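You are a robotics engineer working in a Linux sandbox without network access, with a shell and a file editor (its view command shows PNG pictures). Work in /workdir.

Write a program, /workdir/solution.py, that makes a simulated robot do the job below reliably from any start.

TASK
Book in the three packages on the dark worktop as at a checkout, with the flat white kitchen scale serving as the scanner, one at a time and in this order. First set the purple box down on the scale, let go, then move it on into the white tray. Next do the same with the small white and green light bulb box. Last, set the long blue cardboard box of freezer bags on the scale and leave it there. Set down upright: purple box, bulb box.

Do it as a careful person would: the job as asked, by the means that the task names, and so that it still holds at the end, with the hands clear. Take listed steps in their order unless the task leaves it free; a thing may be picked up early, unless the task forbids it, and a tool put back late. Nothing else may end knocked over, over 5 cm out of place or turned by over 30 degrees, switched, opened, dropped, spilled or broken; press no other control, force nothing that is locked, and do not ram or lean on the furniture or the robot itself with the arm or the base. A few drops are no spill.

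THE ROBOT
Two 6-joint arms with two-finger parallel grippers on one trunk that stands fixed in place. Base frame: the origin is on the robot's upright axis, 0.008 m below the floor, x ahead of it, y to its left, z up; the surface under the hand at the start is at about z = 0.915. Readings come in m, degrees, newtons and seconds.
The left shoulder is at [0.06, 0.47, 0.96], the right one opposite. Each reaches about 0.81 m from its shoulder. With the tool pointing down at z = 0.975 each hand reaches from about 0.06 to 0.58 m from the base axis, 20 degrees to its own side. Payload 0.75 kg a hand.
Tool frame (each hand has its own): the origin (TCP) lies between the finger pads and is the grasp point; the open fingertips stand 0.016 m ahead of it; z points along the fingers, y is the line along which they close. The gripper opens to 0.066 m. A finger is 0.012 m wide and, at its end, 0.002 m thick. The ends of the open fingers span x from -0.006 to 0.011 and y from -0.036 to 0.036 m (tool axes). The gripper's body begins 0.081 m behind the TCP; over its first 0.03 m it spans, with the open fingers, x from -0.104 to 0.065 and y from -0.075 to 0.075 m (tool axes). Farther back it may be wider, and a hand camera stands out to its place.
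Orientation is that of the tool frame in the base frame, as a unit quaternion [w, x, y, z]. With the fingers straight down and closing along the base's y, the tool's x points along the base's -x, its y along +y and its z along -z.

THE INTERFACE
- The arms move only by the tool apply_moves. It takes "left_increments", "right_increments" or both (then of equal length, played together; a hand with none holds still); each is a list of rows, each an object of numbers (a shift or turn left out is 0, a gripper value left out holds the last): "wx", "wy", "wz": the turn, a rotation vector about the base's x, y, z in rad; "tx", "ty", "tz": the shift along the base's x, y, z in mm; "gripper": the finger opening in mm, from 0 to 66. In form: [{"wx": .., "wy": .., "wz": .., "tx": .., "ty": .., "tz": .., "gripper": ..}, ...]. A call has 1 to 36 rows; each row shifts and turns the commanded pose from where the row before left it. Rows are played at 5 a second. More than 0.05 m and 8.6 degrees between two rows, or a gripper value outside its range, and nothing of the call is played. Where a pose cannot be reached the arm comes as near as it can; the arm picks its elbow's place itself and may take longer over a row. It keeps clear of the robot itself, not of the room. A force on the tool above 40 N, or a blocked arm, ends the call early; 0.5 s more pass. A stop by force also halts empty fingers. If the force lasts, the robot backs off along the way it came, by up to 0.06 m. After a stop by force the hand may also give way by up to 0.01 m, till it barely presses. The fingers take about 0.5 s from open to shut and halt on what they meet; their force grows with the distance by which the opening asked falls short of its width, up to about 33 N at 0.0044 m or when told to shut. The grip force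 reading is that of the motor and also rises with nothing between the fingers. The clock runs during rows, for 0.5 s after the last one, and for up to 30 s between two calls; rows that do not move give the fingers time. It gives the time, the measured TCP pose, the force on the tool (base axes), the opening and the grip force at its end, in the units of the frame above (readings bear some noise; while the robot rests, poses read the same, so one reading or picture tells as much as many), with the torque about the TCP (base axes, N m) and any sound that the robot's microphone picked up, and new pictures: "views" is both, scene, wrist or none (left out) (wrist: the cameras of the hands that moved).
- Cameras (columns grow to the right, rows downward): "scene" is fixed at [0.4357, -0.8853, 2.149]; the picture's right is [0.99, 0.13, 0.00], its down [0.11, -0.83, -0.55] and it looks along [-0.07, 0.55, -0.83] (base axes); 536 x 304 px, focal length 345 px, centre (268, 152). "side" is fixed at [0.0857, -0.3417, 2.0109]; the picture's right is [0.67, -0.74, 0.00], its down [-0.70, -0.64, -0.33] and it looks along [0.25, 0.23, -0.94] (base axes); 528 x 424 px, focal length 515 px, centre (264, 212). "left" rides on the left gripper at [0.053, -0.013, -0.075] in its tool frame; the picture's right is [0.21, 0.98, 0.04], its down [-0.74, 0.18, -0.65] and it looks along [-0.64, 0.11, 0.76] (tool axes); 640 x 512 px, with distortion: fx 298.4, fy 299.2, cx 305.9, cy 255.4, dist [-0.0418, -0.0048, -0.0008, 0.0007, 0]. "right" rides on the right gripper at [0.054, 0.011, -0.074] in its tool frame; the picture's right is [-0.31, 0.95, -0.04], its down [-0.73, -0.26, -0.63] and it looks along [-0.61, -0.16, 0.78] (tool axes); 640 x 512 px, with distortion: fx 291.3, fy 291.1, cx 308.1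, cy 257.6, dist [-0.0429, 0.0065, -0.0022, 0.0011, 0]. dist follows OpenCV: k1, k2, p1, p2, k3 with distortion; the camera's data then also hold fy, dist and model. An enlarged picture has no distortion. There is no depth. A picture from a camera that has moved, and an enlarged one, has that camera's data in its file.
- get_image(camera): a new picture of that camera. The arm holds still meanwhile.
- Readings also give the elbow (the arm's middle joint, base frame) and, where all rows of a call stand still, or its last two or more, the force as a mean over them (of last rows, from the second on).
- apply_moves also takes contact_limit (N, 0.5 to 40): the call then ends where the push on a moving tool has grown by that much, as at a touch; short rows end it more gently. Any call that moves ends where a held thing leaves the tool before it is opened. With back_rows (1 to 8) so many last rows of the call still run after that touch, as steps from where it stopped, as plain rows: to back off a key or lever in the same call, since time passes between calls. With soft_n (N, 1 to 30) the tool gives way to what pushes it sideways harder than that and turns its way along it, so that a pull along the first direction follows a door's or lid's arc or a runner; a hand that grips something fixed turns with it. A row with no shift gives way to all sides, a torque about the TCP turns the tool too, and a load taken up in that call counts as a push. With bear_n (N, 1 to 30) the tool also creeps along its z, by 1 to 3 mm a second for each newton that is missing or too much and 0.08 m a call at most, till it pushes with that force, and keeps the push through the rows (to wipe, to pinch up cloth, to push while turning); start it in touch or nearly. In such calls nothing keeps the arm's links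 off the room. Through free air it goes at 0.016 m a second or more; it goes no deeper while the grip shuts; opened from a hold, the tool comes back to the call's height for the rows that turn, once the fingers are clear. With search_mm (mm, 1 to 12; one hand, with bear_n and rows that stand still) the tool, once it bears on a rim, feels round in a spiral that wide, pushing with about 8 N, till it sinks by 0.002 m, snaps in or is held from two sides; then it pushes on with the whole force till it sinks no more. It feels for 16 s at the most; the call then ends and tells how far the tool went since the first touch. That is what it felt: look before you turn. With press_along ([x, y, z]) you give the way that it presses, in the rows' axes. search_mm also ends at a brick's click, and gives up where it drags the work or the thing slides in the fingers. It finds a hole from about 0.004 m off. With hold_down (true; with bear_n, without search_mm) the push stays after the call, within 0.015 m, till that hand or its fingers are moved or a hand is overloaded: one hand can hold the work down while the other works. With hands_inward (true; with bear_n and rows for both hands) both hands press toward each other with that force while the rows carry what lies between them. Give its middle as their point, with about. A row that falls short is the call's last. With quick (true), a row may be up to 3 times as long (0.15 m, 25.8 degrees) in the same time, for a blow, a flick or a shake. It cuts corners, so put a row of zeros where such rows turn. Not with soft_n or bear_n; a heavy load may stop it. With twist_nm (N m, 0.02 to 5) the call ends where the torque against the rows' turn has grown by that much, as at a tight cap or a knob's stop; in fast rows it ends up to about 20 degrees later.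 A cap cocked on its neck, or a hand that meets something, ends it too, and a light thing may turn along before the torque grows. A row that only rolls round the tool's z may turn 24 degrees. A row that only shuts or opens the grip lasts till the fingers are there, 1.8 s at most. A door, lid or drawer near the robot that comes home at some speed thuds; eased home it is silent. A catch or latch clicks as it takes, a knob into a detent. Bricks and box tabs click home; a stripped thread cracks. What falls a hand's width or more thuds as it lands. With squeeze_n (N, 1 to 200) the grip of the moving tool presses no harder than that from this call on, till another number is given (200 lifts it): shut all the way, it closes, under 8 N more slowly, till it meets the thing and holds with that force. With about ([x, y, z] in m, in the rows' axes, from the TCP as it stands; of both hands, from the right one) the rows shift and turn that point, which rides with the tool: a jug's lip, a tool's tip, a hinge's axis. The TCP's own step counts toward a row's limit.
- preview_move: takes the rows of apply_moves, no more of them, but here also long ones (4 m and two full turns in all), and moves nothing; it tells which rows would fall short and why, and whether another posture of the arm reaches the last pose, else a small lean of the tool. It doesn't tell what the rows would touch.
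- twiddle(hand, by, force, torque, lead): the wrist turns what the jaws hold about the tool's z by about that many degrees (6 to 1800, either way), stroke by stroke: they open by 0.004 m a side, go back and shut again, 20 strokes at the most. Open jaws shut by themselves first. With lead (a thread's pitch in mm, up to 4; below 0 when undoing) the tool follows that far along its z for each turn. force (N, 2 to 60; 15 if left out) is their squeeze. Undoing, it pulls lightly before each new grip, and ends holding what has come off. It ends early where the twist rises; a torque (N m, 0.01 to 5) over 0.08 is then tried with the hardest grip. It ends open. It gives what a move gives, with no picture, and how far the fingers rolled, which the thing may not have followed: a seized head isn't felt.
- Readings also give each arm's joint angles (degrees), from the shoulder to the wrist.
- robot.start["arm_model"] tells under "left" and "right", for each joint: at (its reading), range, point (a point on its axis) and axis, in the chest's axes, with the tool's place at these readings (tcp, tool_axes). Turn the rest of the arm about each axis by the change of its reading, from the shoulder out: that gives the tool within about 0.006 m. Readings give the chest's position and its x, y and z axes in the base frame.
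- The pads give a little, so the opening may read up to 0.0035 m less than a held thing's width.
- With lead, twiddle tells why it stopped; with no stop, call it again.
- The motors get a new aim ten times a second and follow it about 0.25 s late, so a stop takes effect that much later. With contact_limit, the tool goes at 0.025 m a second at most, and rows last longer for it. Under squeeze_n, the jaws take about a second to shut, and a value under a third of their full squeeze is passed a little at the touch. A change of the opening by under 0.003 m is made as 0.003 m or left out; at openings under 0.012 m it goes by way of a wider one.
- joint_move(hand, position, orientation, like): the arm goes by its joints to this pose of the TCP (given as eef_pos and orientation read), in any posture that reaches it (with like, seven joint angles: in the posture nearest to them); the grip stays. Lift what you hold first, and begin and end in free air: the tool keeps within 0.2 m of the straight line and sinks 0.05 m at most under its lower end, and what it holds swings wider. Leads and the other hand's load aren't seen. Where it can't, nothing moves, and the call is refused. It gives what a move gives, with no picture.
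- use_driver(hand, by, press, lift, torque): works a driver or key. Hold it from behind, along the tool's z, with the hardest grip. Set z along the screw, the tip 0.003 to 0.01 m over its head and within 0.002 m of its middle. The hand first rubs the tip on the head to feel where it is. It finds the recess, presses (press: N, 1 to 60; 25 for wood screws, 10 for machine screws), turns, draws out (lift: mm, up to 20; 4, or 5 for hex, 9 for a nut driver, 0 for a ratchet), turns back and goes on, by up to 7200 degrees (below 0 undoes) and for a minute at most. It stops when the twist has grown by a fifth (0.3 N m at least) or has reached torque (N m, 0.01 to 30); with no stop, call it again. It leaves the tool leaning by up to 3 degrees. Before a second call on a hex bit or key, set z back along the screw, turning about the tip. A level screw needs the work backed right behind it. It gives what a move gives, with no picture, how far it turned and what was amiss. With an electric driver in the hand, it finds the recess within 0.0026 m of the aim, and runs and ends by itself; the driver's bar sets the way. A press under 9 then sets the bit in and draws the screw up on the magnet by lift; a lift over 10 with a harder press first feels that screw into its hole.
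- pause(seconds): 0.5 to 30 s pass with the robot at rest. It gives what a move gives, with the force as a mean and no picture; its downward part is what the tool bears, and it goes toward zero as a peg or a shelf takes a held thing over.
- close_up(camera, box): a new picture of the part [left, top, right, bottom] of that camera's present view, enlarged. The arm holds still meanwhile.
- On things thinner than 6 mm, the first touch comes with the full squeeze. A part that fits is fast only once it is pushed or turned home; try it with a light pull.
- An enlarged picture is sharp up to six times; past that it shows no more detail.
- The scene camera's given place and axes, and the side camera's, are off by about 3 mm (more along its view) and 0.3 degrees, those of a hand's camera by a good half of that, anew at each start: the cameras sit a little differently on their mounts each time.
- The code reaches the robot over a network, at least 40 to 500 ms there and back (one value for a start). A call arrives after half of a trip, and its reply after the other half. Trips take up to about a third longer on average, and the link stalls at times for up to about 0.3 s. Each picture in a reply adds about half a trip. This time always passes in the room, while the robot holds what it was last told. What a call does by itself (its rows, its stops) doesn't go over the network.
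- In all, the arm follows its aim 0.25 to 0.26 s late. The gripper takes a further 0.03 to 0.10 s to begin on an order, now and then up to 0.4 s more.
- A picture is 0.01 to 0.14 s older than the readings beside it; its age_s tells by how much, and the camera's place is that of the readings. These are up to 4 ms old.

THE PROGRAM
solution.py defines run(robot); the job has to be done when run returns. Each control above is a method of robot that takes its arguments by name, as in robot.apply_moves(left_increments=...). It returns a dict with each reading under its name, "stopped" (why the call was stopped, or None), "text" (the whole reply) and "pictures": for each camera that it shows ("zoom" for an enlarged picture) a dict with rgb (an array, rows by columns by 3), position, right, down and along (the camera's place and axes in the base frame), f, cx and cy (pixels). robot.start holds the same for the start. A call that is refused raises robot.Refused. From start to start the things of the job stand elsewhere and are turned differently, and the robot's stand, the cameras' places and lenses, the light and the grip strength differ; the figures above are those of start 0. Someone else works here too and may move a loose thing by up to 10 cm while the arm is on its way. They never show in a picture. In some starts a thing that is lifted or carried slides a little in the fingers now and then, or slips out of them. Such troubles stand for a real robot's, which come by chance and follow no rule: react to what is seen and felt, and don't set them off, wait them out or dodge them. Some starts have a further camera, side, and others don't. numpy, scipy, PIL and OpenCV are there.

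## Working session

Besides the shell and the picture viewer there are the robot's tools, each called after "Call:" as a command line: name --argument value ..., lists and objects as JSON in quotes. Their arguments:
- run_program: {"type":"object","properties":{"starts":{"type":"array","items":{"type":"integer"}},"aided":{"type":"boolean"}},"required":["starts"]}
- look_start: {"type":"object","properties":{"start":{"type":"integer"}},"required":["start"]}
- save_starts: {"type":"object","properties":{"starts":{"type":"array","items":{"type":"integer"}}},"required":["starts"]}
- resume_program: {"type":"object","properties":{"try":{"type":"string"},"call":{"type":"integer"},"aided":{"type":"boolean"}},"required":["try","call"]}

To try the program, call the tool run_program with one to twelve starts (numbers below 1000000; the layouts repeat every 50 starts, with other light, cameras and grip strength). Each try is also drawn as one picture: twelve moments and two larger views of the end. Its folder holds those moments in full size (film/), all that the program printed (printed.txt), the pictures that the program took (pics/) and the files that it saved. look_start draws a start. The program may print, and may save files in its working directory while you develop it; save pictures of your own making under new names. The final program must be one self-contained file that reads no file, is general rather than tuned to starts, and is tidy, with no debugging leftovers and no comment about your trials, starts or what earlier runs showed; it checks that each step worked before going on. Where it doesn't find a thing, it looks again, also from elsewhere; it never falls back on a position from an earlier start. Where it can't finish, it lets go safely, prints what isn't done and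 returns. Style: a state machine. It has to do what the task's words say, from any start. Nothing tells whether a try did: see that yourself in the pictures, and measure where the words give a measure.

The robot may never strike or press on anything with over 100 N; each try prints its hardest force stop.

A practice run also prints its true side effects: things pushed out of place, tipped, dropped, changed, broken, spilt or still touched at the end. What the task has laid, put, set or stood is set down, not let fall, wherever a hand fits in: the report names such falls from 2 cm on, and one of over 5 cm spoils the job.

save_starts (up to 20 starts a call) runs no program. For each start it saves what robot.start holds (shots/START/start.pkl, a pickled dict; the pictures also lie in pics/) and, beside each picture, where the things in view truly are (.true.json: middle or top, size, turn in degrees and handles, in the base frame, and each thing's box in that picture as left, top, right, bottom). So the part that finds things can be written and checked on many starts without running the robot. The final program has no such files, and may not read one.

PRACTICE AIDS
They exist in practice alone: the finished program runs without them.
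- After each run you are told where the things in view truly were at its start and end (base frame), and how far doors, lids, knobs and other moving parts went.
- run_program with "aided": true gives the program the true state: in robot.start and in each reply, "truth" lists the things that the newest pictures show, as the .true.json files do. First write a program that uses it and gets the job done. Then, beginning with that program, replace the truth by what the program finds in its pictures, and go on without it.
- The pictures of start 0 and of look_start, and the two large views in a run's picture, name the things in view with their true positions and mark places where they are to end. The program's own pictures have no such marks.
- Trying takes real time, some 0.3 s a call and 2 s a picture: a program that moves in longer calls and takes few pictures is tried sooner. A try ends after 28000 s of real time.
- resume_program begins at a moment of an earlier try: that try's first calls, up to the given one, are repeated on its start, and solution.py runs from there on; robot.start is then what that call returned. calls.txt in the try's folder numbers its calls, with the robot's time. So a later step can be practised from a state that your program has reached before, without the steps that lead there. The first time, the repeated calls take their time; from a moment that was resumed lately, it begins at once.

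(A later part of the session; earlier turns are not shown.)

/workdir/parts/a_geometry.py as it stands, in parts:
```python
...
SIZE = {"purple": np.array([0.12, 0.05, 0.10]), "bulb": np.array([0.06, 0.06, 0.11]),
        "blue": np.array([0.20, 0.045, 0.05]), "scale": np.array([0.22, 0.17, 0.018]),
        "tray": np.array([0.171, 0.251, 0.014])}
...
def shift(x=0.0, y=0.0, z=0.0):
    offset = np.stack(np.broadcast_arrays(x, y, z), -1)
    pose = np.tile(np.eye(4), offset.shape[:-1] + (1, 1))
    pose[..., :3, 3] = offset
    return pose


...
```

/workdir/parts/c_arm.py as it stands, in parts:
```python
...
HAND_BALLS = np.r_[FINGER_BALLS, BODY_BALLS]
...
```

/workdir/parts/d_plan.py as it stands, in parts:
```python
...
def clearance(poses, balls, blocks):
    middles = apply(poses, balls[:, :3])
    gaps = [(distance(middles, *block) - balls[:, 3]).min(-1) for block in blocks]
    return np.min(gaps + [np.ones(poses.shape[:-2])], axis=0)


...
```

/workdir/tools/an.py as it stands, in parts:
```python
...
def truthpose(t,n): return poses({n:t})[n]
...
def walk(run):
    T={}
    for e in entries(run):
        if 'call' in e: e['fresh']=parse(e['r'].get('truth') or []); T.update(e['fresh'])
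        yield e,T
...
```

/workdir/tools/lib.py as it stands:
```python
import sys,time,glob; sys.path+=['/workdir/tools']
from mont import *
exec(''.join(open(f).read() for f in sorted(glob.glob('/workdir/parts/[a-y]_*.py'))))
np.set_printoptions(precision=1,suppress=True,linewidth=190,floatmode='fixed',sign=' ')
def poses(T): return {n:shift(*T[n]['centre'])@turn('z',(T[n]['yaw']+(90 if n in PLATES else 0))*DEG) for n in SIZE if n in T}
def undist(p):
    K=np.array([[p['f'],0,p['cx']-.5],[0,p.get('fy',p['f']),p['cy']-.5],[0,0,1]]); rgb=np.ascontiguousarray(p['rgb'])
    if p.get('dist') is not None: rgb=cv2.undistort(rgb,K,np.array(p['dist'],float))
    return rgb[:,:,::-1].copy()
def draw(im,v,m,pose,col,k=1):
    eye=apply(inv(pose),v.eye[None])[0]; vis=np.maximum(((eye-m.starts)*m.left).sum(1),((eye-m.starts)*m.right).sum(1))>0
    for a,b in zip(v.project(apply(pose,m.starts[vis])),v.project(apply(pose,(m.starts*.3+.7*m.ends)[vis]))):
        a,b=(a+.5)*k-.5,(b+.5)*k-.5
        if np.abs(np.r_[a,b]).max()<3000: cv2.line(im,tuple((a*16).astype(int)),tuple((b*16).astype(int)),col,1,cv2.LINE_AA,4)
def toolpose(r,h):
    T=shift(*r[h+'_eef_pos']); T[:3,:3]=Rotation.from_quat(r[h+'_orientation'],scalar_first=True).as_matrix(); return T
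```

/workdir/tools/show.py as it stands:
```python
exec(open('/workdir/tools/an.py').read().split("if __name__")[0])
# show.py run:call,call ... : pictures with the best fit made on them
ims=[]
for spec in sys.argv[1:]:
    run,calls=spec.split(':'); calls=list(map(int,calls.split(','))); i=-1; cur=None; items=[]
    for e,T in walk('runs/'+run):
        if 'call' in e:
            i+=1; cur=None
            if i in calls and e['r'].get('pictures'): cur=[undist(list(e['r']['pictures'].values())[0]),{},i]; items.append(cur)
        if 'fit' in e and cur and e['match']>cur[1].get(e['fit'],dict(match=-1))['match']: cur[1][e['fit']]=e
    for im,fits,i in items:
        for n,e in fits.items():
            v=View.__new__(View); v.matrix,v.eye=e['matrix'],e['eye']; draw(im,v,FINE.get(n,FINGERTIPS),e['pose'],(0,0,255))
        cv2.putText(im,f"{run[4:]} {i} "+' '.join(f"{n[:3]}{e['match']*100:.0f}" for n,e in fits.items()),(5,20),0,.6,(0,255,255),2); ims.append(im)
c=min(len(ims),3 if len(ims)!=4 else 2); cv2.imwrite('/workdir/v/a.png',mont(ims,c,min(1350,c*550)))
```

Call:
run_program --starts '[65,71,72,115,30,35]' --aided true

```text
start 65: the program ran to its end; ended at 405 s after 285 calls; force stops 0; side effects: none; picture: runs/021_start65/film.png
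truly, at the start (base frame, m): household box middle [0.53, -0.089, 0.95], turned 58.0 degrees; kitchen scale pan top [0.547, 0.084, 0.918], turned -95.0 degrees; fruit tray top [0.49, 0.34, 0.906], turned -80.0 degrees; bulb box middle [0.56, -0.192, 0.955], turned -159.0 degrees; household box middle [0.555, -0.289, 0.925], turned 163.0 degrees; kitchen scale tare button middle [0.439, 0.037, 0.919], slid to -0.0 (shut 0.0, open 0.002); kitchen scale middle [0.529, 0.085, 0.909], turned -95.0 degrees; fruit tray middle [0.49, 0.34, 0.907], turned -80.0 degrees; mini oven function dial middle [0.672, 0.055, 1.117], turned to 0.0 degrees (shut 0.0, open 140.0); mini oven timer dial middle [0.672, 0.055, 1.021], turned to 0.0 degrees (shut 0.0, open 240.0); mini oven temperature dial middle [0.672, 0.055, 1.212], turned to 0.0 degrees (shut 0.0, open 240.0)
truly, at the end (base frame, m): household box middle [0.477, 0.385, 0.956], turned -170.0 degrees; kitchen scale pan top [0.547, 0.084, 0.918], turned -95.0 degrees; fruit tray top [0.492, 0.34, 0.906], turned -80.0 degrees; bulb box middle [0.497, 0.286, 0.961], turned -61.0 degrees; household box middle [0.531, 0.082, 0.943], turned -124.0 degrees
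truly, parts that move: kitchen scale tare button slides from 0 (shut) to 2 (open) mm: -0 at the start, -0 to -0 on the way, -0 at the end; mini oven function dial turns from 0 (shut) to 140 (open) degrees: 0 at the start, 0 to 0 on the way, 0 at the end; mini oven timer dial turns from 0 (shut) to 240 (open) degrees: 0 at the start, 0 to 0 on the way, 0 at the end; mini oven temperature dial turns from 0 (shut) to 240 (open) degrees: 0 at the start, 0 to 0 on the way, 0 at the end; drill bit case lid turns from 0 (shut) to 100 (open) degrees: 0 at the start, 0 to 0 on the way, 0 at the end; worktop drawer slides from 0 (shut) to 400 (open) mm: 0 at the start, 0 to 0 on the way, 0 at the end; blender speed dial turns from 0 (shut) to 120 (open) degrees: 0 at the start, 0 to 0 on the way, 0 at the end; mini oven door turns from 0 (shut) to 86 (open) degrees: 0 at the start, 0 to 0 on the way, 0 at the end
done: purple box, scale
done: purple box, tray
grasp: the bulb box does not line up with the hand
done: bulb box, scale
done: bulb box, tray
done: blue box, scale

start 71: the program ran to its end; ended at 326 s after 217 calls; force stops 0; side effects: none; picture: runs/021_start71/film.png
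truly, at the start (base frame, m): household box middle [0.521, -0.182, 0.954], turned 121.0 degrees; kitchen scale pan top [0.501, 0.011, 0.922], turned -84.0 degrees; fruit tray top [0.473, 0.246, 0.91], turned -97.0 degrees; bulb box middle [0.384, -0.22, 0.959], turned -23.0 degrees; household box middle [0.446, -0.41, 0.929], turned -155.0 degrees; kitchen scale tare button middle [0.404, -0.055, 0.923], slid to -0.0 (shut 0.0, open 0.002); kitchen scale middle [0.483, 0.009, 0.913], turned -84.0 degrees; fruit tray middle [0.473, 0.246, 0.911], turned -97.0 degrees; mini oven function dial middle [0.606, -0.054, 1.121], turned to 0.0 degrees (shut 0.0, open 140.0); mini oven timer dial middle [0.606, -0.054, 1.025], turned to 0.0 degrees (shut 0.0, open 240.0); mini oven temperature dial middle [0.606, -0.054, 1.216], turned to 0.0 degrees (shut 0.0, open 240.0); mini oven door middle [0.633, 0.224, 1.116], turned to 0.0 degrees (shut 0.0, open 86.0)
truly, at the end (base frame, m): household box middle [0.478, 0.293, 0.96], turned 173.0 degrees; kitchen scale pan top [0.501, 0.011, 0.922], turned -84.0 degrees; fruit tray top [0.475, 0.245, 0.91], turned -97.0 degrees; bulb box middle [0.467, 0.191, 0.965], turned 92.0 degrees; household box middle [0.488, -0.018, 0.947], turned -123.0 degrees; kitchen scale tare button middle [0.404, -0.055, 0.923], slid to -0.0 (shut 0.0, open 0.002); fruit tray middle [0.475, 0.245, 0.911], turned -97.0 degrees
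truly, parts that move: kitchen scale tare button slides from 0 (shut) to 2 (open) mm: -0 at the start, -0 to -0 on the way, -0 at the end; mini oven function dial turns from 0 (shut) to 140 (open) degrees: 0 at the start, 0 to 0 on the way, 0 at the end; mini oven timer dial turns from 0 (shut) to 240 (open) degrees: 0 at the start, 0 to 0 on the way, 0 at the end; mini oven temperature dial turns from 0 (shut) to 240 (open) degrees: 0 at the start, 0 to 0 on the way, 0 at the end; mini oven door turns from 0 (shut) to 86 (open) degrees: 0 at the start, 0 to 0 on the way, 0 at the end; drill bit case lid turns from 0 (shut) to 100 (open) degrees: 0 at the start, 0 to 0 on the way, 0 at the end; blender speed dial turns from 0 (shut) to 120 (open) degrees: 0 at the start, 0 to 0 on the way, 0 at the end; blender jug rotor turns from 0 (shut) to 360 (open) degrees: 0 at the start, 0 to 0 on the way, 0 at the end
done: purple box, scale
done: purple box, tray
done: bulb box, scale
the bulb box slid in the fingers
done: bulb box, tray
done: blue box, scale

start 72: the program ran to its end; ended at 541 s after 318 calls; force stops 0; side effects: none; picture: runs/021_start72/film.png
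truly, at the start (base frame, m): household box middle [0.499, -0.135, 0.953], turned -135.0 degrees; kitchen scale pan top [0.513, 0.052, 0.921], turned -88.0 degrees; fruit tray top [0.465, 0.296, 0.909], turned -89.0 degrees; bulb box middle [0.381, -0.233, 0.958], turned -79.0 degrees; household box middle [0.433, -0.365, 0.928], turned 158.0 degrees; kitchen scale tare button middle [0.411, -0.006, 0.922], slid to -0.0 (shut 0.0, open 0.002); kitchen scale middle [0.495, 0.052, 0.912], turned -88.0 degrees; fruit tray middle [0.465, 0.296, 0.91], turned -89.0 degrees; mini oven function dial middle [0.618, -0.002, 1.12], turned to 0.0 degrees (shut 0.0, open 140.0); mini oven timer dial middle [0.618, -0.002, 1.024], turned to 0.0 degrees (shut 0.0, open 240.0); mini oven temperature dial middle [0.618, -0.002, 1.215], turned to 0.0 degrees (shut 0.0, open 240.0); mini oven door middle [0.638, 0.276, 1.115], turned to 0.0 degrees (shut 0.0, open 86.0)
truly, at the end (base frame, m): household box middle [0.46, 0.343, 0.959], turned 2.0 degrees; kitchen scale pan top [0.513, 0.052, 0.921], turned -88.0 degrees; fruit tray top [0.466, 0.296, 0.909], turned -89.0 degrees; bulb box middle [0.465, 0.244, 0.964], turned -79.0 degrees; household box middle [0.499, 0.028, 0.946], turned -127.0 degrees; fruit tray middle [0.466, 0.296, 0.91], turned -89.0 degrees; kitchen scale tare button middle [0.411, -0.006, 0.922], slid to -0.0 (shut 0.0, open 0.002)
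truly, parts that move: kitchen scale tare button slides from 0 (shut) to 2 (open) mm: -0 at the start, -0 to -0 on the way, -0 at the end; mini oven function dial turns from 0 (shut) to 140 (open) degrees: 0 at the start, 0 to 0 on the way, 0 at the end; mini oven timer dial turns from 0 (shut) to 240 (open) degrees: 0 at the start, 0 to 0 on the way, 0 at the end; mini oven temperature dial turns from 0 (shut) to 240 (open) degrees: 0 at the start, 0 to 0 on the way, 0 at the end; mini oven door turns from 0 (shut) to 86 (open) degrees: 0 at the start, 0 to 0 on the way, 0 at the end; blender speed dial turns from 0 (shut) to 120 (open) degrees: 0 at the start, 0 to 0 on the way, 0 at the end; drill bit case lid turns from 0 (shut) to 100 (open) degrees: -0 at the start, -0 to -0 on the way, -0 at the end; worktop drawer slides from 0 (shut) to 400 (open) mm: 0 at the start, 0 to 0 on the way, 0 at the end
done: purple box, scale
done: purple box, tray
done: bulb box, scale
done: bulb box, tray
done: blue box, scale

start 115: the program ran to its end; ended at 566 s after 360 calls; force stops 0; side effects: none; picture: runs/021_start115/film.png
truly, at the start (base frame, m): household box middle [0.53, -0.089, 0.95], turned 58.0 degrees; kitchen scale pan top [0.547, 0.084, 0.918], turned -95.0 degrees; fruit tray top [0.49, 0.34, 0.906], turned -80.0 degrees; bulb box middle [0.56, -0.192, 0.955], turned -159.0 degrees; household box middle [0.555, -0.289, 0.925], turned 163.0 degrees; kitchen scale tare button middle [0.439, 0.037, 0.919], slid to -0.0 (shut 0.0, open 0.002); kitchen scale middle [0.529, 0.085, 0.909], turned -95.0 degrees; fruit tray middle [0.49, 0.34, 0.907], turned -80.0 degrees; mini oven function dial middle [0.672, 0.055, 1.117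], turned to 0.0 degrees (shut 0.0, open 140.0); mini oven timer dial middle [0.672, 0.055, 1.021], turned to 0.0 degrees (shut 0.0, open 240.0); mini oven temperature dial middle [0.672, 0.055, 1.212], turned to 0.0 degrees (shut 0.0, open 240.0)
truly, at the end (base frame, m): household box middle [0.476, 0.384, 0.956], turned -171.0 degrees; kitchen scale pan top [0.547, 0.084, 0.918], turned -95.0 degrees; fruit tray top [0.49, 0.34, 0.906], turned -80.0 degrees; bulb box middle [0.491, 0.284, 0.961], turned -63.0 degrees; household box middle [0.531, 0.086, 0.943], turned -124.0 degrees
truly, parts that move: kitchen scale tare button slides from 0 (shut) to 2 (open) mm: -0 at the start, -0 to -0 on the way, -0 at the end; mini oven function dial turns from 0 (shut) to 140 (open) degrees: 0 at the start, 0 to 0 on the way, 0 at the end; mini oven timer dial turns from 0 (shut) to 240 (open) degrees: 0 at the start, 0 to 0 on the way, 0 at the end; mini oven temperature dial turns from 0 (shut) to 240 (open) degrees: 0 at the start, 0 to 0 on the way, 0 at the end; blender speed dial turns from 0 (shut) to 120 (open) degrees: 0 at the start, 0 to 0 on the way, 0 at the end; worktop drawer slides from 0 (shut) to 400 (open) mm: 0 at the start, 0 to 0 on the way, 0 at the end; drill bit case lid turns from 0 (shut) to 100 (open) degrees: 0 at the start, 0 to 0 on the way, 0 at the end; blender jug rotor turns from 0 (shut) to 360 (open) degrees: 0 at the start, 0 to 0 on the way, 0 at the end
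approach: the purple box is not where it was
approach: the purple box is not where it was
approach: the purple box is not where it was
done: purple box, scale
done: purple box, tray
done: bulb box, scale
approach: the bulb box is not where it was
done: bulb box, tray
done: blue box, scale

start 30: the program ran to its end; ended at 347 s after 229 calls; force stops 0; side effects: none; picture: runs/021_start30/film.png
truly, at the start (base frame, m): household box middle [0.437, -0.087, 0.967], turned 179.0 degrees; kitchen scale pan top [0.451, 0.084, 0.935], turned -83.0 degrees; fruit tray top [0.389, 0.322, 0.923], turned -76.0 degrees; bulb box middle [0.393, -0.193, 0.972], turned 71.0 degrees; household box middle [0.481, -0.336, 0.942], turned 146.0 degrees; kitchen scale tare button middle [0.354, 0.017, 0.936], slid to -0.0 (shut 0.0, open 0.002); kitchen scale middle [0.433, 0.082, 0.926], turned -83.0 degrees; fruit tray middle [0.389, 0.322, 0.924], turned -76.0 degrees; mini oven function dial middle [0.57, 0.043, 1.134], turned to 0.0 degrees (shut 0.0, open 140.0); mini oven timer dial middle [0.57, 0.043, 1.038], turned to 0.0 degrees (shut 0.0, open 240.0); mini oven temperature dial middle [0.57, 0.043, 1.229], turned to 0.0 degrees (shut 0.0, open 240.0); mini oven door middle [0.555, 0.322, 1.129], turned to 0.0 degrees (shut 0.0, open 86.0); blender plug middle [0.613, -0.182, 0.941], turned 14.0 degrees; worktop drawer middle [0.515, 0.19, 0.771], slid to 0.0 (shut 0.0, open 0.4)
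truly, at the end (base frame, m): household box middle [0.382, 0.372, 0.973], turned 15.0 degrees; kitchen scale pan top [0.451, 0.084, 0.935], turned -83.0 degrees; fruit tray top [0.392, 0.321, 0.923], turned -77.0 degrees; bulb box middle [0.405, 0.275, 0.978], turned 104.0 degrees; household box middle [0.435, 0.05, 0.96], turned -123.0 degrees; fruit tray middle [0.392, 0.321, 0.924], turned -77.0 degrees; kitchen scale tare button middle [0.354, 0.017, 0.936], slid to -0.0 (shut 0.0, open 0.002); kitchen scale middle [0.433, 0.082, 0.926], turned -83.0 degrees
truly, parts that move: kitchen scale tare button slides from 0 (shut) to 2 (open) mm: -0 at the start, -0 to -0 on the way, -0 at the end; mini oven function dial turns from 0 (shut) to 140 (open) degrees: 0 at the start, 0 to 0 on the way, 0 at the end; mini oven timer dial turns from 0 (shut) to 240 (open) degrees: 0 at the start, 0 to 0 on the way, 0 at the end; mini oven temperature dial turns from 0 (shut) to 240 (open) degrees: 0 at the start, 0 to 0 on the way, 0 at the end; mini oven door turns from 0 (shut) to 86 (open) degrees: 0 at the start, 0 to 0 on the way, 0 at the end; worktop drawer slides from 0 (shut) to 400 (open) mm: 0 at the start, 0 to 0 on the way, 0 at the end; blender speed dial turns from 0 (shut) to 120 (open) degrees: 0 at the start, 0 to 0 on the way, 0 at the end; drill bit case lid turns from 0 (shut) to 100 (open) degrees: 0 at the start, 0 to 0 on the way, 0 at the end
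done: purple box, scale
the purple box slid in the fingers
done: purple box, tray
done: bulb box, scale
done: bulb box, tray
the blue box slid in the fingers
done: blue box, scale

start 35: the program ran to its end; ended at 295 s after 235 calls; force stops 0; side effects: none; picture: runs/021_start35/film.png
truly, at the start (base frame, m): household box middle [0.377, -0.149, 0.956], turned -133.0 degrees; kitchen scale pan top [0.396, 0.028, 0.924], turned -88.0 degrees; fruit tray top [0.362, 0.247, 0.912], turned -88.0 degrees; bulb box middle [0.363, -0.279, 0.961], turned 37.0 degrees; household box middle [0.363, -0.412, 0.931], turned 5.0 degrees; kitchen scale tare button middle [0.295, -0.032, 0.925], slid to -0.0 (shut 0.0, open 0.002); kitchen scale middle [0.378, 0.027, 0.915], turned -88.0 degrees; mini oven function dial middle [0.509, -0.044, 1.123], turned to 0.0 degrees (shut 0.0, open 140.0); mini oven timer dial middle [0.509, -0.044, 1.027], turned to 0.0 degrees (shut 0.0, open 240.0); mini oven temperature dial middle [0.509, -0.044, 1.218], turned to 0.0 degrees (shut 0.0, open 240.0); fruit tray middle [0.362, 0.247, 0.913], turned -88.0 degrees; blender plug middle [0.516, -0.273, 0.93], turned 5.0 degrees; mini oven door middle [0.537, 0.234, 1.118], turned to 0.0 degrees (shut 0.0, open 86.0); blender speed dial middle [0.621, -0.259, 1.006], turned to 0.0 degrees (shut 0.0, open 120.0); drill bit case middle [0.684, -0.136, 1.037], turned -96.0 degrees; drill bit case lid middle [0.686, -0.114, 1.037], turned to 0.0 degrees (shut 0.0, open 100.0)
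truly, at the end (base frame, m): household box middle [0.362, 0.298, 0.962], turned 3.0 degrees; kitchen scale pan top [0.396, 0.028, 0.924], turned -88.0 degrees; fruit tray top [0.363, 0.247, 0.912], turned -88.0 degrees; bulb box middle [0.367, 0.198, 0.967], turned -168.0 degrees; household box middle [0.395, 0.021, 0.949], turned 62.0 degrees; fruit tray middle [0.363, 0.247, 0.913], turned -88.0 degrees; kitchen scale tare button middle [0.295, -0.032, 0.925], slid to -0.0 (shut 0.0, open 0.002); kitchen scale middle [0.378, 0.027, 0.915], turned -88.0 degrees; mini oven door middle [0.537, 0.234, 1.118], turned to 0.0 degrees (shut 0.0, open 86.0)
truly, parts that move: kitchen scale tare button slides from 0 (shut) to 2 (open) mm: -0 at the start, -0 to -0 on the way, -0 at the end; mini oven function dial turns from 0 (shut) to 140 (open) degrees: 0 at the start, 0 to 0 on the way, 0 at the end; mini oven timer dial turns from 0 (shut) to 240 (open) degrees: 0 at the start, 0 to 0 on the way, 0 at the end; mini oven temperature dial turns from 0 (shut) to 240 (open) degrees: 0 at the start, 0 to 0 on the way, 0 at the end; mini oven door turns from 0 (shut) to 86 (open) degrees: 0 at the start, 0 to 0 on the way, 0 at the end; blender speed dial turns from 0 (shut) to 120 (open) degrees: 0 at the start, 0 to 0 on the way, 0 at the end; drill bit case lid turns from 0 (shut) to 100 (open) degrees: 0 at the start, 0 to 0 on the way, 0 at the end; worktop drawer slides from 0 (shut) to 400 (open) mm: 0 at the start, 0 to 0 on the way, 0 at the end
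done: purple box, scale
done: purple box, tray
done: bulb box, scale
done: bulb box, tray
done: blue box, scale
```

```bash
cd /workdir && python tools/sum.py runs/021_*; cat tools/an.py; python tools/an.py runs/021_start115 all 'purple>scale' | head -90
```

```text
start115 rW rec rec rec rS lT rS rec sea lT sea rS sea  | beliefs sc67 tr75 pu56 bl56 bu56 | missed bu pu pu pu bu bu bu bu bu bu bu bu bu bu bu | zooms 53 unlearnt 0 wrist [ 18  29  40] Fz 6 5 11 | moved bulb68@226app | cpu 112 mem 311
start30 rS lT rS lT rS  | beliefs sc62 tr62 pu59 bl59 bu57 | missed bu bu bu | zooms 24 unlearnt 0 wrist [ 53  70  71] Fz 8 4 18 | moved | cpu 53 mem 227
start35 sea rS lT rS lT rS  | beliefs sc68 tr74 pu63 bl62 bu59 | missed bu bu bu bu bu | zooms 35 unlearnt 0 wrist [ 68  68  69] Fz 9 5 15 | moved | cpu 42 mem 281
start65 rW rS lT rS rec rS lT rS  | beliefs sc63 tr72 pu60 bl57 bu56 | missed bu bl | zooms 23 unlearnt 1 wrist [ 31  36  63] Fz 6 4 13 | moved bulb54@142app bulb29@144gra | cpu 77 mem 239
start71 rS lT rS lT rS  | beliefs sc66 tr75 pu63 bl64 bu57 | missed bu | zooms 16 unlearnt 0 wrist [ 62  64  70] Fz 8 5 14 | moved | cpu 41 mem 235
start72 rW rW rS lT rS lT rS  | beliefs sc67 tr67 pu56 bl73 bu57 | missed bu bu bu bu | zooms 34 unlearnt 0 wrist [ 56  68  70] Fz 8 5 17 | moved bulb88@38sur | cpu 71 mem 231
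exec(open('/workdir/tools/lib.py').read())
def truthpose(t,n): return poses({n:t})[n]
def entries(run):
    f=open(run+'/log.pkl','rb')
    while 1:
        try: e=pickle.load(f)
        except EOFError: return
        yield from e if type(e) is list else [e]
def walk(run):
    T={}
    for e in entries(run):
        if 'call' in e: e['fresh']=parse(e['r'].get('truth') or []); T.update(e['fresh'])
        yield e,T
if __name__=='__main__':
  run=sys.argv[1]; only=sys.argv[2].split(',') if sys.argv[2:] else None; boxes=sys.argv[3].split(',') if sys.argv[3:] else None; i=-1; st=None; last={}
  for e,T in walk(run):
    if 'state' in e: st=e
    i+='call' in e
    show=st and (not only or st['state'] in only or only==['all']) and (not boxes or st['box'] in boxes or f"{st['box']}>{st['plate']}" in boxes)
    if 'call' in e and e['call'] in('apply_moves','start'):
        h=[k for k in e['kw'] if 'incr' in k]; r=e['r']
        if h and show:
            h=h[0][:-11]; rows=e['kw'][h+'_increments']
            print(f'   {i} {h[0]} n{len(rows)} cmd',np.sum([[x.get(k,0) for k in('tx','ty','tz')] for x in rows],0),'got',(np.array(r[h+'_eef_pos'])-last[h+'_eef_pos'])*1000,'F',np.round(r[h+'_contact_force']).astype(int),r[h+'_finger_gap'],r['stopped'] or '',*[f'{k}:{v}' for k,v in r.items() if 'reach' in k or 'sound' in k])
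        last=r
    if not show: continue
    if 'state' in e: print(e['state'],e['box'],e['plate'],e['hand'],*([e['offsets']*np.repeat([1/DEG,1000],[6,3]),e['shift'][:3,3]*1000] if e['state']=='grasp' else []))
    if 'learn' in e: print('      learn',e['learn'],e['miss']*np.repeat([1000,1/DEG],3))
    if 'accept' in e:
        n=e['accept']; P=truthpose(T[n],n) if n in T else np.eye(4); print(f"      accept {n} {e['belief']:.2f}",step_between(P,like(e['pose'],P,n))*np.repeat([1000,1/DEG],3))
    if 'fit' in e and e['fit']=='tips': pass
    elif 'fit' in e and e['eye'][2]<0: print(f"      inhand {e['match']:.2f}",step_between(inv(st['held']),e['pose'])*np.repeat([1000,1/DEG],3))
    elif 'fit' in e and e['eye'][2]<1.5 and st['state']!='search':
        n=e['fit']; d=''
        if n in T: P=truthpose(T[n],n); d=step_between(P,like(e['pose'],P,n))*np.repeat([1000,1/DEG],3)
        print(f"      fit {n} {e['match']:.2f}",d)
    if 'call' in e and e['call'] in('get_image','close_up'):
        t=e['fresh'].get(st['box']); print('  ',i,e['call'],e['kw']['camera'],t and (t['centre'],t['yaw'],t.get('tilt')))
approach purple scale right
   51 r n17 cmd [296.0 155.0 -92.8] got [295.0 152.0 -99.8] F [ -4 -11   1] 0.0658 
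   52 get_image right ([0.529, -0.093, 0.95], 11.0, 0)
      fit purple 0.42 [-0.5  4.5  8.9  0.9 -2.6  0.2]
      fit purple 0.42 [-0.1  3.2  8.9  1.0 -2.6 -1.3]
      fit purple 0.39 [-0.4  3.5  4.9  0.0  1.3 -1.0]
recover purple scale right
   53 r n5 cmd [ 0  0  0] got [ 0.1  0.1  0.0] F [ -4 -12   0] 0.0658 
   54 r n3 cmd [-12.3  -5.4  12.1] got [-9.1 -1.5  3.8] F [ 8 13 -2] 0.0658 
   55 r n4 cmd [-13.5  -2.7   5.5] got [-13.5  -2.1   6.4] F [ 6 10 -4] 0.0658 
   56 r n4 cmd [-18.0  -3.8   6.7] got [-18.3  -2.9   7.4] F [ 7 12 -2] 0.0658 
   57 r n5 cmd [-22.2  -5.0   8.8] got [-23.0  -5.6  11.6] F [ 6 13 -1] 0.0658 
survey purple scale right
   58 r n17 cmd [-231.3 -134.0   67.0] got [-231.8 -137.4   74.9] F [  0  -6 -10] 0.0658 
   59 close_up side ([0.529, -0.093, 0.95], 11.0, 0)
      accept scale 0.80 [-2.6  2.7  8.0  0.0  0.0  0.5]
      accept tray 0.88 [-2.2  2.8  8.0  0.0  0.0 -0.1]
   60 close_up side ([0.529, -0.093, 0.95], 11.0, 0)
      accept purple 0.50 [-1.9  3.2  8.0  0.0  0.0 -0.2]
      accept blue 0.68 [-1.5  3.0  8.0  0.0  0.0 -0.6]
      accept bulb 0.56 [-1.8  2.5  8.0  0.0  0.0 -0.4]
   61 close_up scene ([0.529, -0.093, 0.95], 11.0, 0)
      accept purple 0.74 [-1.7  2.8  8.0  0.0  0.0 -0.2]
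decide purple scale right
choose purple scale right
approach purple scale right
   62 r n17 cmd [297.3 149.8 -99.4] got [ 296.4  146.8 -103.0] F [ -7 -11   0] 0.0658 
   63 get_image right ([0.529, -0.093, 0.95], 11.0, 0)
      fit purple 0.34 [-1.1  4.2 -4.6 -0.1  1.8 -0.2]
      fit purple 0.42 [-0.1  5.3  9.0  0.8 -2.5  0.8]
      fit purple 0.42 [-0.1  5.2  9.0  0.6 -2.5  0.7]
recover purple scale right
   64 r n5 cmd [ 0  0  0] got [ 0.0  0.0  0.0] F [ -6 -11   0] 0.0658 
   65 r n3 cmd [-12.8  -5.0  11.9] got [-9.5 -0.3  3.5] F [ 7 13 -3] 0.0658 
   66 r n4 cmd [-13.1  -4.0   5.6] got [-13.2  -1.8   6.5] F [ 7 13 -3] 0.0658 
   67 r n4 cmd [-18.0  -5.5   6.5] got [-18.9  -6.2   7.3] F [ 7 13 -2] 0.0658 
   68 r n5 cmd [-21.6  -3.5   8.7] got [-21.9  -3.0  10.5] F [ 5 12 -2] 0.0658 
survey purple scale right
   69 r n17 cmd [-232.4 -132.1   67.3] got [-230.9 -137.7   75.7] F [ -1  -6 -10] 0.0658 
   70 close_up side ([0.529, -0.093, 0.95], 11.0, 0)
      accept scale 0.80 [-2.5  2.7  8.0  0.0  0.0  0.5]
      accept tray 0.88 [-2.2  2.8  8.0  0.0  0.0 -0.1]
   71 close_up side ([0.529, -0.093, 0.95], 11.0, 0)
      accept purple 0.50 [-1.8  3.2  8.0  0.0  0.0 -0.1]
      accept blue 0.68 [-1.4  2.9  8.0  0.0  0.0 -0.6]
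      accept bulb 0.56 [-1.8  2.5  8.0  0.0  0.0 -0.4]
   72 close_up scene ([0.529, -0.093, 0.95], 11.0, 0)
      accept purple 0.74 [-1.9  2.8  8.0  0.0  0.0 -0.2]
decide purple scale right
choose purple scale right
approach purple scale right
   73 r n16 cmd [294.8 152.4 -99.9] got [ 287.7  152.3 -102.2] F [ -6 -11   0] 0.0658 
   74 get_image right ([0.529, -0.093, 0.95], 11.0, 0)
      fit purple 0.33 [-1.9  4.6 -4.9 -0.0  2.0  0.2]
      fit purple 0.41 [-1.1  5.6  8.3  0.7 -2.1  1.1]
      fit purple 0.41 [-0.2  3.1  8.3  0.7 -2.0 -1.5]
recover purple scale right
   75 r n5 cmd [ 0  0  0] got [ 0.0  0.1  0.0] F [ -6 -12   0] 0.0658 
   76 r n3 cmd [-12.4  -5.4  11.8] got [-7.7 -0.3  3.6] F [ 8 12 -3] 0.0658 
   77 r n4 cmd [-14.9  -4.0   5.5] got [-14.4  -2.9   5.9] F [ 8 13 -3] 0.0658 
   78 r n4 cmd [-18.5  -4.5   7.1] got [-18.4  -4.2   6.9] F [ 6 13 -2] 0.0658 
   79 r n5 cmd [-22.7  -4.5   9.6] got [-22.5  -4.5  11.1] F [ 6 13 -2] 0.0658 
survey purple scale right
   80 r n16 cmd [-226.3 -134.8   66.3] got [-225.2 -138.9   75.6] F [  0  -6 -10] 0.0658 
   81 close_up side ([0.529, -0.093, 0.95], 11.0, 0)
      accept scale 0.80 [-2.6  2.7  8.0  0.0  0.0  0.5]
      accept tray 0.88 [-2.2  2.8  8.0  0.0  0.0 -0.1]
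   82 close_up side ([0.529, -0.093, 0.95], 11.0, 0)
      accept purple 0.50 [-1.8  3.2  8.0  0.0  0.0 -0.1]
      accept blue 0.68 [-1.7  3.1  8.0  0.0  0.0 -0.7]
      accept bulb 0.56 [-1.8  2.5  8.0  0.0  0.0 -0.4]
   83 close_up scene ([0.529, -0.093, 0.95], 11.0, 0)
      accept purple 0.74 [-1.9  2.8  8.0  0.0  0.0 -0.2]
decide purple scale right
choose purple scale right
approach purple scale right
   84 r n17 cmd [ 295.3  150.7 -100.8] got [ 289.9  149.4 -104.2] F [ -5 -11   0] 0.0658 
   85 get_image right ([0.529, -0.093, 0.95], 11.0, 0)
      fit purple 0.33 [-1.3  4.0 -7.6 -0.3  2.6 -0.2]
      fit purple 0.33 [-1.6  4.1 -4.8 -0.0  1.9 -0.1]
      fit purple 0.42 [-0.9  4.6  8.4  0.7 -2.3  0.4]
      learn True [ 1.5  0.3  5.3 -0.7  2.3 -0.6]
grasp purple scale right [ 0.2  0.8 -0.6 -0.5  1.3 -0.4  0.6  1.2 10.6] [ 0.1  1.2  0.9]
   86 r n9 cmd [ 46.7  10.3 -16.5] got [ 46.4  10.3 -18.9] F [ -8 -11   3] 0.0658 
   87 r n3 cmd [ 7.4  1.2  1.1] got [ 6.8  1.5  2.3] F [ -8 -12   0] 0.0658 
   88 get_image right ([0.529, -0.093, 0.95], 11.0, 0)
      fit purple 0.39 [-1.1  3.3  6.7  0.0  0.5  0.7]
      fit purple 0.40 [-1.0  4.1  7.3 -0.1 -0.2  1.6]
      fit purple 0.39 [-1.2  3.6  6.7 -0.0  0.5  0.9]
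   89 r n3 cmd [ 4.6 -1.5 14.5] got [ 6.0  0.1 -3.2] F [-1  0 -9] 0.0658 Exception ignored on flushing sys.stdout:
BrokenPipeError: [Errno 32] Broken pipe
```

```bash
cd /workdir && python tools/show.py 021_start115:52,88 021_start65:142,144; python tools/an.py runs/021_start115 all 'purple>scale' | sed -n 90,125p;  python tools/an.py runs/021_start65 approach,grasp,recover 'bulb>scale' | head -24; python tools/an.py runs/021_start72 all | sed -n 8,75p | cut -c1-130
```

```text
   89 r n3 cmd [ 4.6 -1.5 14.5] got [ 6.0  0.1 -3.2] F [-1  0 -9] 0.0658 
   90 r n2 cmd [  7.5   2.7 -17.2] got [ 6.1  2.5  0.9] F [ -9 -11   0] 0.0658 
   91 r n4 cmd [13.6  1.8 -7.7] got [14.9  0.0 -9.4] F [ -9 -12   2] 0.0658 
   92 r n3 cmd [11.9  4.8 -3.7] got [11.7  5.7 -2.5] F [ -9 -11   0] 0.0658 
   93 r n4 cmd [13.3  2.0 -6.5] got [12.3  2.1 -7.3] F [ -9 -10   2] 0.0658 
   94 r n4 cmd [14.1  2.9 -4.6] got [13.9  1.7 -5.1] F [-10 -10   2] 0.0658 
   95 r n5 cmd [ 0  0  0] got [ 1.1  0.9  0.5] F [-8 -8  3] 0.049 
carry purple scale right
   96 r n7 cmd [-0.8 -1.5 61.7] got [  1.1   0.5  36.8] F [  0   0 -10] 0.049 
   97 r n2 cmd [-4.3 -0.7  0.3] got [-2.0  1.3  3.4] F [ 8  9 -6] 0.049 
   98 get_image right ([0.528, -0.09, 0.989], 11.0, 0)
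      inhand 0.22 [-1.1  0.5 -0.5  0.5  0.1  0.4]
      inhand 0.25 [-2.6  0.4 -0.2  1.0  3.0  0.3]
      inhand 0.13 [18.8  0.4  7.9  0.7  0.1 -0.3]
   99 r n7 cmd [ 24.0  80.7 -15.4] got [ 21.9  76.5   1.4] F [-11 -17  -2] 0.049 
   100 get_image right ([0.549, -0.014, 0.99], 12.0, 0)
      inhand 0.23 [-0.6  0.8 -0.9  0.6  0.1 -0.4]
      inhand 0.26 [-0.9 -0.0 -0.9  1.0  1.2  0.7]
      inhand 0.17 [24.8  0.6 10.1  0.4 -1.6 -1.4]
   101 r n7 cmd [  6.7  70.2   1.5] got [ 4.9 71.5 -2.1] F [-14 -19  -1] 0.049 
   102 get_image right ([0.552, 0.06, 0.986], 24.0, 1)
      inhand 0.23 [-0.6  0.4 -0.7  0.8  0.3 -0.1]
      inhand 0.23 [-2.0 -0.6 -0.3  1.4  1.1 -0.0]
      inhand 0.17 [24.0  0.5 10.3 -0.2 -0.6  0.3]
   103 r n7 cmd [-10.2  28.6  34.4] got [-5.7 32.2 10.7] F [ 3  7 -5] 0.049 
   104 get_image right ([0.543, 0.098, 0.993], 40.0, 1)
      inhand 0.25 [-2.0  0.8 -0.8  0.2  0.0  0.3]
      inhand 0.27 [-3.7 -0.0 -0.3  0.4  1.1  0.4]
      inhand 0.15 [18.1  0.3  8.9  0.1 -1.3  0.6]
   105 r n7 cmd [-11.1   5.0  -6.5] got [-10.5   5.7  -9.6] F [16 16 -6] 0.049 
   106 get_image right ([0.525, 0.109, 0.982], 56.0, 1)
      inhand 0.26 [-1.4  0.7 -0.0  0.1  0.1  0.4]
      inhand 0.29 [-3.2 -0.3  0.0  1.4 -0.8 -0.5]
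      inhand 0.20 [19.2  0.3  9.3  0.2 -0.5  0.4]
   107 r n7 cmd [ -5.3  -4.4 -16.1] got [-8.4 -8.0  9.7] F [-10  -6   1] 0.049 
   108 get_image right ([0.512, 0.103, 0.993], 70.0, 1)
approach bulb scale right
   142 r n15 cmd [394.6  51.5 -72.2] got [389.8  48.1 -78.4] F [-11  -7  -1] 0.0655 
   143 get_image right ([0.611, -0.21, 0.955], -160.0, 0)
      fit bulb 0.14 [-50.0  47.4   3.6  -1.4   2.2   0.1]
      fit bulb 0.70 [ 1.7 -5.5  7.9 -0.0 -0.9 -0.7]
      fit bulb 0.70 [ 1.8 -5.5  7.9 -0.0 -1.0 -0.8]
      learn False [-49.3  16.1   2.2   0.0   1.0   1.5]
grasp bulb scale right [-0.4  0.4 -0.2 -0.6  1.3 -0.9  1.2 -0.1  7.7] [-1.6 -0.7  1.4]
   144 r n12 cmd [70.6 -9.8 -7.7] got [71.5 -8.2 -9.1] F [-12  -6  -2] 0.0655 
   145 r n2 cmd [ 5.2  0.8 -1.7] got [ 5.0  0.2 -1.6] F [-12  -6  -1] 0.0655 
   146 get_image right ([0.639, -0.219, 0.955], -158.0, 0)
      fit bulb 0.71 [ 1.6 -6.6  7.4 -0.0 -1.1 -1.1]
      fit bulb 0.71 [ 1.6 -6.6  7.4  0.0 -1.1 -1.1]
      fit bulb 0.71 [ 1.9 -6.6  7.2 -0.1 -1.0 -1.1]
recover bulb scale right
   147 r n5 cmd [ 0  0  0] got [ 0.1  0.0  0.0] F [-12  -7  -1] 0.0655 
   148 r n3 cmd [-13.8  -3.4  16.8] got [-7.7 -2.0  5.2] F [ 15   7   0] 0.0655 
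   149 r n4 cmd [-11.4  -4.7   9.2] got [-10.9  -4.2  10.9] F [14  8 -2] 0.0655 
   150 r n4 cmd [-15.5  -6.1  10.1] got [-15.8  -6.3  11.6] F [16  7 -1] 0.0655 
   151 r n5 cmd [-19.1  -5.8  12.9] got [-18.2  -5.8  14.4] F [ 13   7   0] 0.0655 
approach bulb scale right
   154 r n17 cmd [475.8  18.3 -80.4] got [472.4  20.2 -86.6] F [-12  -6  -1] 0.0655 
   155 get_image right ([0.639, -0.219, 0.955], -158.0, 0)
      fit bulb 0.78 [ 2.5 -6.7  7.5  0.2 -0.9 -0.3]
      accept blue 0.73 [-1.4 -9.5  5.0  0.0  0.0 -0.2]
      accept bulb 0.62 [-2.2 -8.8  5.0  0.0  0.0  0.5]
decide None None None
choose None None None
inspect purple worktop right
   4 r n13 cmd [289.9 191.3 -52.1] got [286.6 194.4 -55.8] F [-13 -16  -8] 0.066 
   5 get_image right ([0.499, -0.135, 0.953], -135.0, 0)
      fit scale 0.75 [ -4.0 -10.7  -6.0  -1.7   1.7   0.3]
      fit scale 0.48 [ 15.6  15.9 -13.6   1.5  -6.6 -92.2]
      fit scale 0.65 [ -4.0 -15.9   1.4  -4.2  -1.3  -0.9]
      fit scale 0.75 [ -4.0 -10.7  -6.0  -1.6   1.7   0.3]
      fit scale 0.75 [ -4.0 -10.6  -6.0  -1.7   1.7   0.3]
      fit scale 0.75 [ -4.0 -10.6  -6.1  -1.7   1.7   0.3]
      fit scale 0.75 [ -4.0 -10.6  -6.1  -1.6   1.7   0.3]
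      learn True [-4.5 -3.0  4.3  1.7 -1.7 -0.0]
choose purple worktop right
approach purple worktop right
   6 r n6 cmd [ 92.6 -83.6 -32.4] got [ 94.6 -79.7 -27.1] F [ 0  1  6] 0.066 
   7 get_image right ([0.499, -0.135, 0.953], -135.0, 0)
      fit purple 0.76 [-1.9 -4.7  1.1 -0.2  0.1  0.8]
      fit purple 0.76 [-1.8 -4.7  1.1 -0.2  0.1  0.8]
      fit purple 0.76 [-1.8 -4.7  1.1 -0.2  0.1  0.8]
      learn True [-0.9 -4.2  3.8  0.2 -0.1  0.3]
grasp purple worktop right [-0.0 -1.5  0.5 -0.0 -0.5 -0.2 -1.9 -1.5 -3.8] [ 1.2 -1.8 -1.1]
   8 r n3 cmd [  0.1   3.5 -11.7] got [  2.3   1.8 -10.7] F [ 2  0  8] 0.066 
   9 r n3 cmd [ 1.3  2.7 -7.7] got [ 1.2  2.7 -7.0] F [ 3  2  8] 0.066 
   10 get_image right ([0.499, -0.135, 0.953], -135.0, 0)
      fit purple 0.74 [-1.7 -6.4  2.8 -0.0  0.1  1.0]
      fit purple 0.74 [-1.7 -6.4  2.8 -0.0  0.1  1.0]
      fit purple 0.74 [-1.7 -6.4  2.9 -0.1  0.1  1.0]
   11 r n2 cmd [ 4.3  2.2  0.3] got [ 0.7  0.5 -6.0] F [-16 -12  -5] 0.066 
   12 r n3 cmd [  0.4   1.4 -11.0] got [ 2.2  3.2 -5.3] F [ 4  2  6] 0.066 
   13 r n4 cmd [  4.6   4.0 -16.9] got [  3.7   4.0 -17.0] F [ 0 -1  5] 0.066 
   14 r n4 cmd [  7.8   6.2 -10.9] got [  6.4   3.7 -15.3] F [-16 -12  -3] 0.066 
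   15 r n5 cmd [ 0  0  0] got [ 0.5  1.2  0.4] F [-17 -12   0] 0.0488 
carry purple worktop right
   16 r n7 cmd [-1.9 -1.4 61.0] got [  2.0   0.7  38.6] F [ -4  -4 -11] 0.0488 
   17 get_image right ([0.501, -0.134, 0.992], -135.0, 0)
      inhand 0.66 [-1.3 -0.3 -0.1 -0.1 -0.6 -0.3]
      inhand 0.66 [-1.4 -0.3 -0.1 -0.1 -0.6 -0.3]
      inhand 0.66 [-1.4 -0.3 -0.1 -0.1 -0.6 -0.3]
   18 r n7 cmd [ -4.2  -5.8 -16.1] got [-7.8 -5.6 -1.6] F [-15  -8  -9] 0.0488 
   19 get_image right ([0.493, -0.14, 0.99], -119.0, 1)
      inhand 0.67 [-1.0 -0.3 -0.2 -0.3 -0.5 -0.3]
      inhand 0.67 [-1.0 -0.3 -0.2 -0.3 -0.5 -0.3]
      inhand 0.67 [-1.1 -0.3 -0.2 -0.3 -0.5 -0.3]
   20 r n7 cmd [ 0.1 -0.1  1.9] got [-0.1 -0.9  6.4] F [-21 -11 -10] 0.0488 
   21 get_image right ([0.492, -0.14, 0.996], -105.0, 0)
      inhand 0.69 [-1.2 -0.6  0.1 -0.0 -0.4 -0.2]
      inhand 0.69 [-1.2 -0.7  0.2  0.0 -0.4 -0.3]
      inhand 0.69 [-1.3 -0.7  0.2  0.1 -0.4 -0.3]
   22 r n6 cmd [ 5.9  2.5 -2.2] got [ 5.7  2.9 -3.9] F [-25 -13 -10] 0.0488 
   23 get_image right ([0.497, -0.137, 0.991], -91.0, 1)
      inhand 0.70 [-1.0 -0.5 -0.1 -0.1 -0.3 -0.2]
      inhand 0.70 [-1.0 -0.5 -0.1 -0.0 -0.3 -0.3]
      inhand 0.71 [-1.0 -0.5 -0.1 -0.0 -0.3 -0.3]
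set_down purple worktop right
   24 r n3 cmd [-3.5 -0.3  9.6] got [ 1.8 -1.1 -7.9] F [ 23  12   4] 0.0488 
   25 r n3 cmd [-2.2  1.6 -6.6] got [-2.0  2.5 -3.5] F [ 24  13   6] 0.0488 
   26 r n3 cmd [ 2.0 -4.1 -7.0] got [ 1.0 -2.8 -9.3] F [ 26  16   4] 0.0488 
   27 r n3 cmd [-2.4  3.0 -7.1] got [-1.1  0.4 -7.9] F [ 27  15   3] 0.0488 
   28 r n2 cmd [ 0.0  0.3 -6.8] got [-1.0  0.6 -7.0] F [ 26  14   3] 0.0488 
   29 r n2 cmd [  0.2   0.1 -10.8] got [-0.8 -0.2 -2.4] F [ 24  13   7] 0.0488 
   30 r n2 cmd [  0.1   0.0 -12.4] got [-0.2  0.5 -0.4] F [ 11   5  10] 0.0488 
   31 r n2 cmd [ 0.8  0.5  4.5] got [ 0.0  0.0  0.1] F [-11  -6  -3] 0.0488 
release purple worktop right
   32 r n5 cmd [ 0  0  0] got [ 0.0 -0.3  0.2] F [ 7  3  3] 0.0658 
   33 r n3 cmd [ 1.5 -6.7 27.4] got [ 0.0 -2.7  9.1] F [ -2   0 -10] 0.0658 
```

View /workdir/v/a.png

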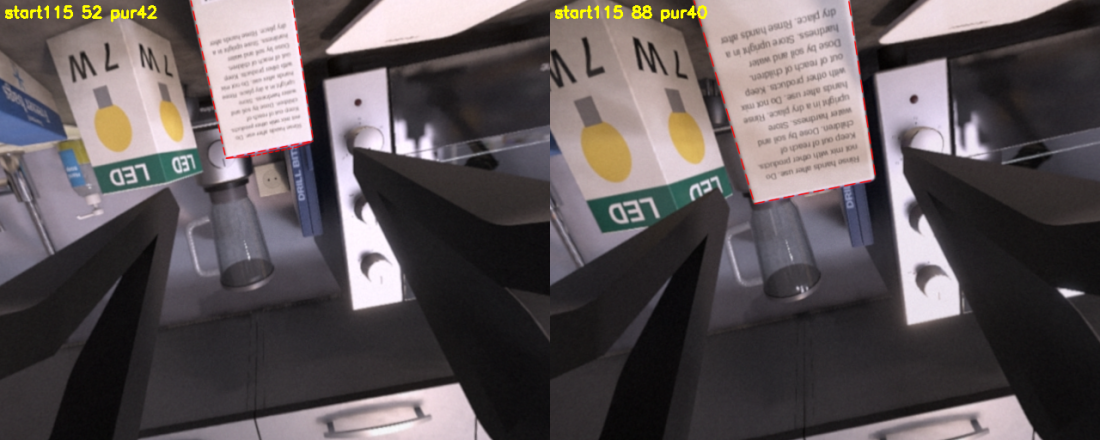

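```bash
cd /workdir && python - <<'E'
import sys; sys.argv=['x']
exec(open('/workdir/tools/an.py').read().split("if __name__")[0])
for run in ['runs/021_start72']:
    i=-1
    for e,T in walk(run):
        if 'state' in e: st=e
        if 'call' in e:
            i+=1
            if i>45: break
            r=e['r']; t=e['fresh'].get('bulb')
            P=shift(*r['right_eef_pos']); w,x,y,z=r['right_orientation']; P[:3,:3]=Rotation.from_quat([x,y,z,w]).as_matrix()
            if i==0: B=truthpose(T['bulb'],'bulb')
            print(i,st['state'] if i else '',e['call'],t and (t['centre'],t['yaw'],t.get('tilt')),'clear',int(1000*clearance(P,HAND_BALLS,[(B,SIZE['bulb'])])))
E
```

```text
0  start ([0.381, -0.233, 0.958], -79.0, 0) clear 407
1 survey apply_moves ([0.381, -0.233, 0.958], -79.0, 0) clear 237
2 survey apply_moves ([0.381, -0.233, 0.958], -79.0, 0) clear 237Traceback (most recent call last):
  File "<stdin>", line 11, in <module>
KeyError: 'right_eef_pos'
```

```bash
cd /workdir && python - <<'E'
import sys; sys.argv=['x']
exec(open('/workdir/tools/an.py').read().split("if __name__")[0])
for run in ['runs/021_start72']:
    i=-1
    for e,T in walk(run):
        if 'state' in e: st=e
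        if 'call' in e:
            i+=1
            if i>42: break
            r=e['r']; t=e['fresh'].get('bulb')
            if 'right_eef_pos' in r: P=shift(*r['right_eef_pos']); w,x,y,z=r['right_orientation']; P[:3,:3]=Rotation.from_quat([x,y,z,w]).as_matrix()
            if i==0: B=truthpose(T['bulb'],'bulb')
            if i<9 or i>28: print(i,st['state'] if i else '',e['call'],t and (t['centre'],t['yaw'],t.get('tilt')),'clear',int(1000*clearance(P,HAND_BALLS,[(B,SIZE['bulb'])])),P[:3,3]*1000, r.get('right_elbow'))
E
```

```text
0  start ([0.381, -0.233, 0.958], -79.0, 0) clear 407 [ 330.0 -717.5 1100.1] [0.1171, -0.5221, 1.256]
1 survey apply_moves ([0.381, -0.233, 0.958], -79.0, 0) clear 237 [ 100.8 -273.5 1122.0] [0.039, -0.591, 1.24]
2 survey apply_moves ([0.381, -0.233, 0.958], -79.0, 0) clear 237 [ 100.7 -272.6 1121.8] [0.039, -0.591, 1.24]
3 survey close_up ([0.381, -0.233, 0.958], -79.0, 0) clear 237 [ 100.7 -272.6 1121.8] None
4 inspect apply_moves ([0.381, -0.233, 0.958], -79.0, 0) clear 97 [ 387.3  -78.2 1066.0] [0.155, -0.357, 1.2279]
5 inspect get_image ([0.381, -0.233, 0.958], -79.0, 0) clear 97 [ 387.3  -78.2 1066.0] None
6 approach apply_moves ([0.381, -0.233, 0.958], -79.0, 0) clear 68 [ 481.9 -157.9 1038.9] [0.187, -0.3822, 1.2241]
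7 approach get_image ([0.381, -0.233, 0.958], -79.0, 0) clear 68 [ 481.9 -157.9 1038.9] None
8 grasp apply_moves ([0.381, -0.233, 0.958], -79.0, 0) clear 58 [ 484.2 -156.1 1028.2] [0.1891, -0.3801, 1.2219]
29 set_down apply_moves ([0.381, -0.233, 0.958], -79.0, 0) clear 36 [ 496.6 -144.3  979.5] [0.2422, -0.367, 1.1831]
30 set_down apply_moves ([0.381, -0.233, 0.958], -79.0, 0) clear 35 [ 496.4 -143.8  979.1] [0.241, -0.3669, 1.185]
31 set_down apply_moves ([0.381, -0.233, 0.958], -79.0, 0) clear 36 [ 496.4 -143.8  979.2] [0.2411, -0.367, 1.184]
32 release apply_moves ([0.381, -0.233, 0.958], -79.0, 0) clear 36 [ 496.4 -144.1  979.4] [0.241, -0.3668, 1.185]
33 release apply_moves ([0.381, -0.233, 0.958], -79.0, 0) clear 36 [ 496.4 -146.8  988.5] [0.2398, -0.369, 1.186]
34 release apply_moves ([0.381, -0.233, 0.958], -79.0, 0) clear 40 [ 497.5 -154.8 1003.1] [0.239, -0.3733, 1.1889]
35 release apply_moves ([0.381, -0.233, 0.958], -79.0, 0) clear 49 [ 498.0 -162.2 1020.7] [0.2381, -0.377, 1.1901]
36 release apply_moves ([0.381, -0.233, 0.958], -79.0, 0) clear 61 [ 497.6 -169.7 1044.4] [0.2371, -0.3802, 1.1919]
37 release get_image ([0.381, -0.233, 0.958], -79.0, 0) clear 61 [ 497.6 -169.7 1044.4] None
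38 survey apply_moves ([0.451, -0.286, 0.958], -81.0, 0) clear 240 [ 101.2 -266.3 1132.9] [0.0442, -0.578, 1.2459]
39 survey close_up ([0.451, -0.286, 0.958], -81.0, 0) clear 240 [ 101.2 -266.3 1132.9] None
40 survey close_up ([0.451, -0.286, 0.958], -81.0, 0) clear 240 [ 101.2 -266.3 1132.9] None
41 survey close_up ([0.451, -0.286, 0.958], -81.0, 0) clear 240 [ 101.2 -266.3 1132.9] None
42 survey close_up ([0.451, -0.286, 0.958], -81.0, 0) clear 240 [ 101.2 -266.3 1132.9] None
```

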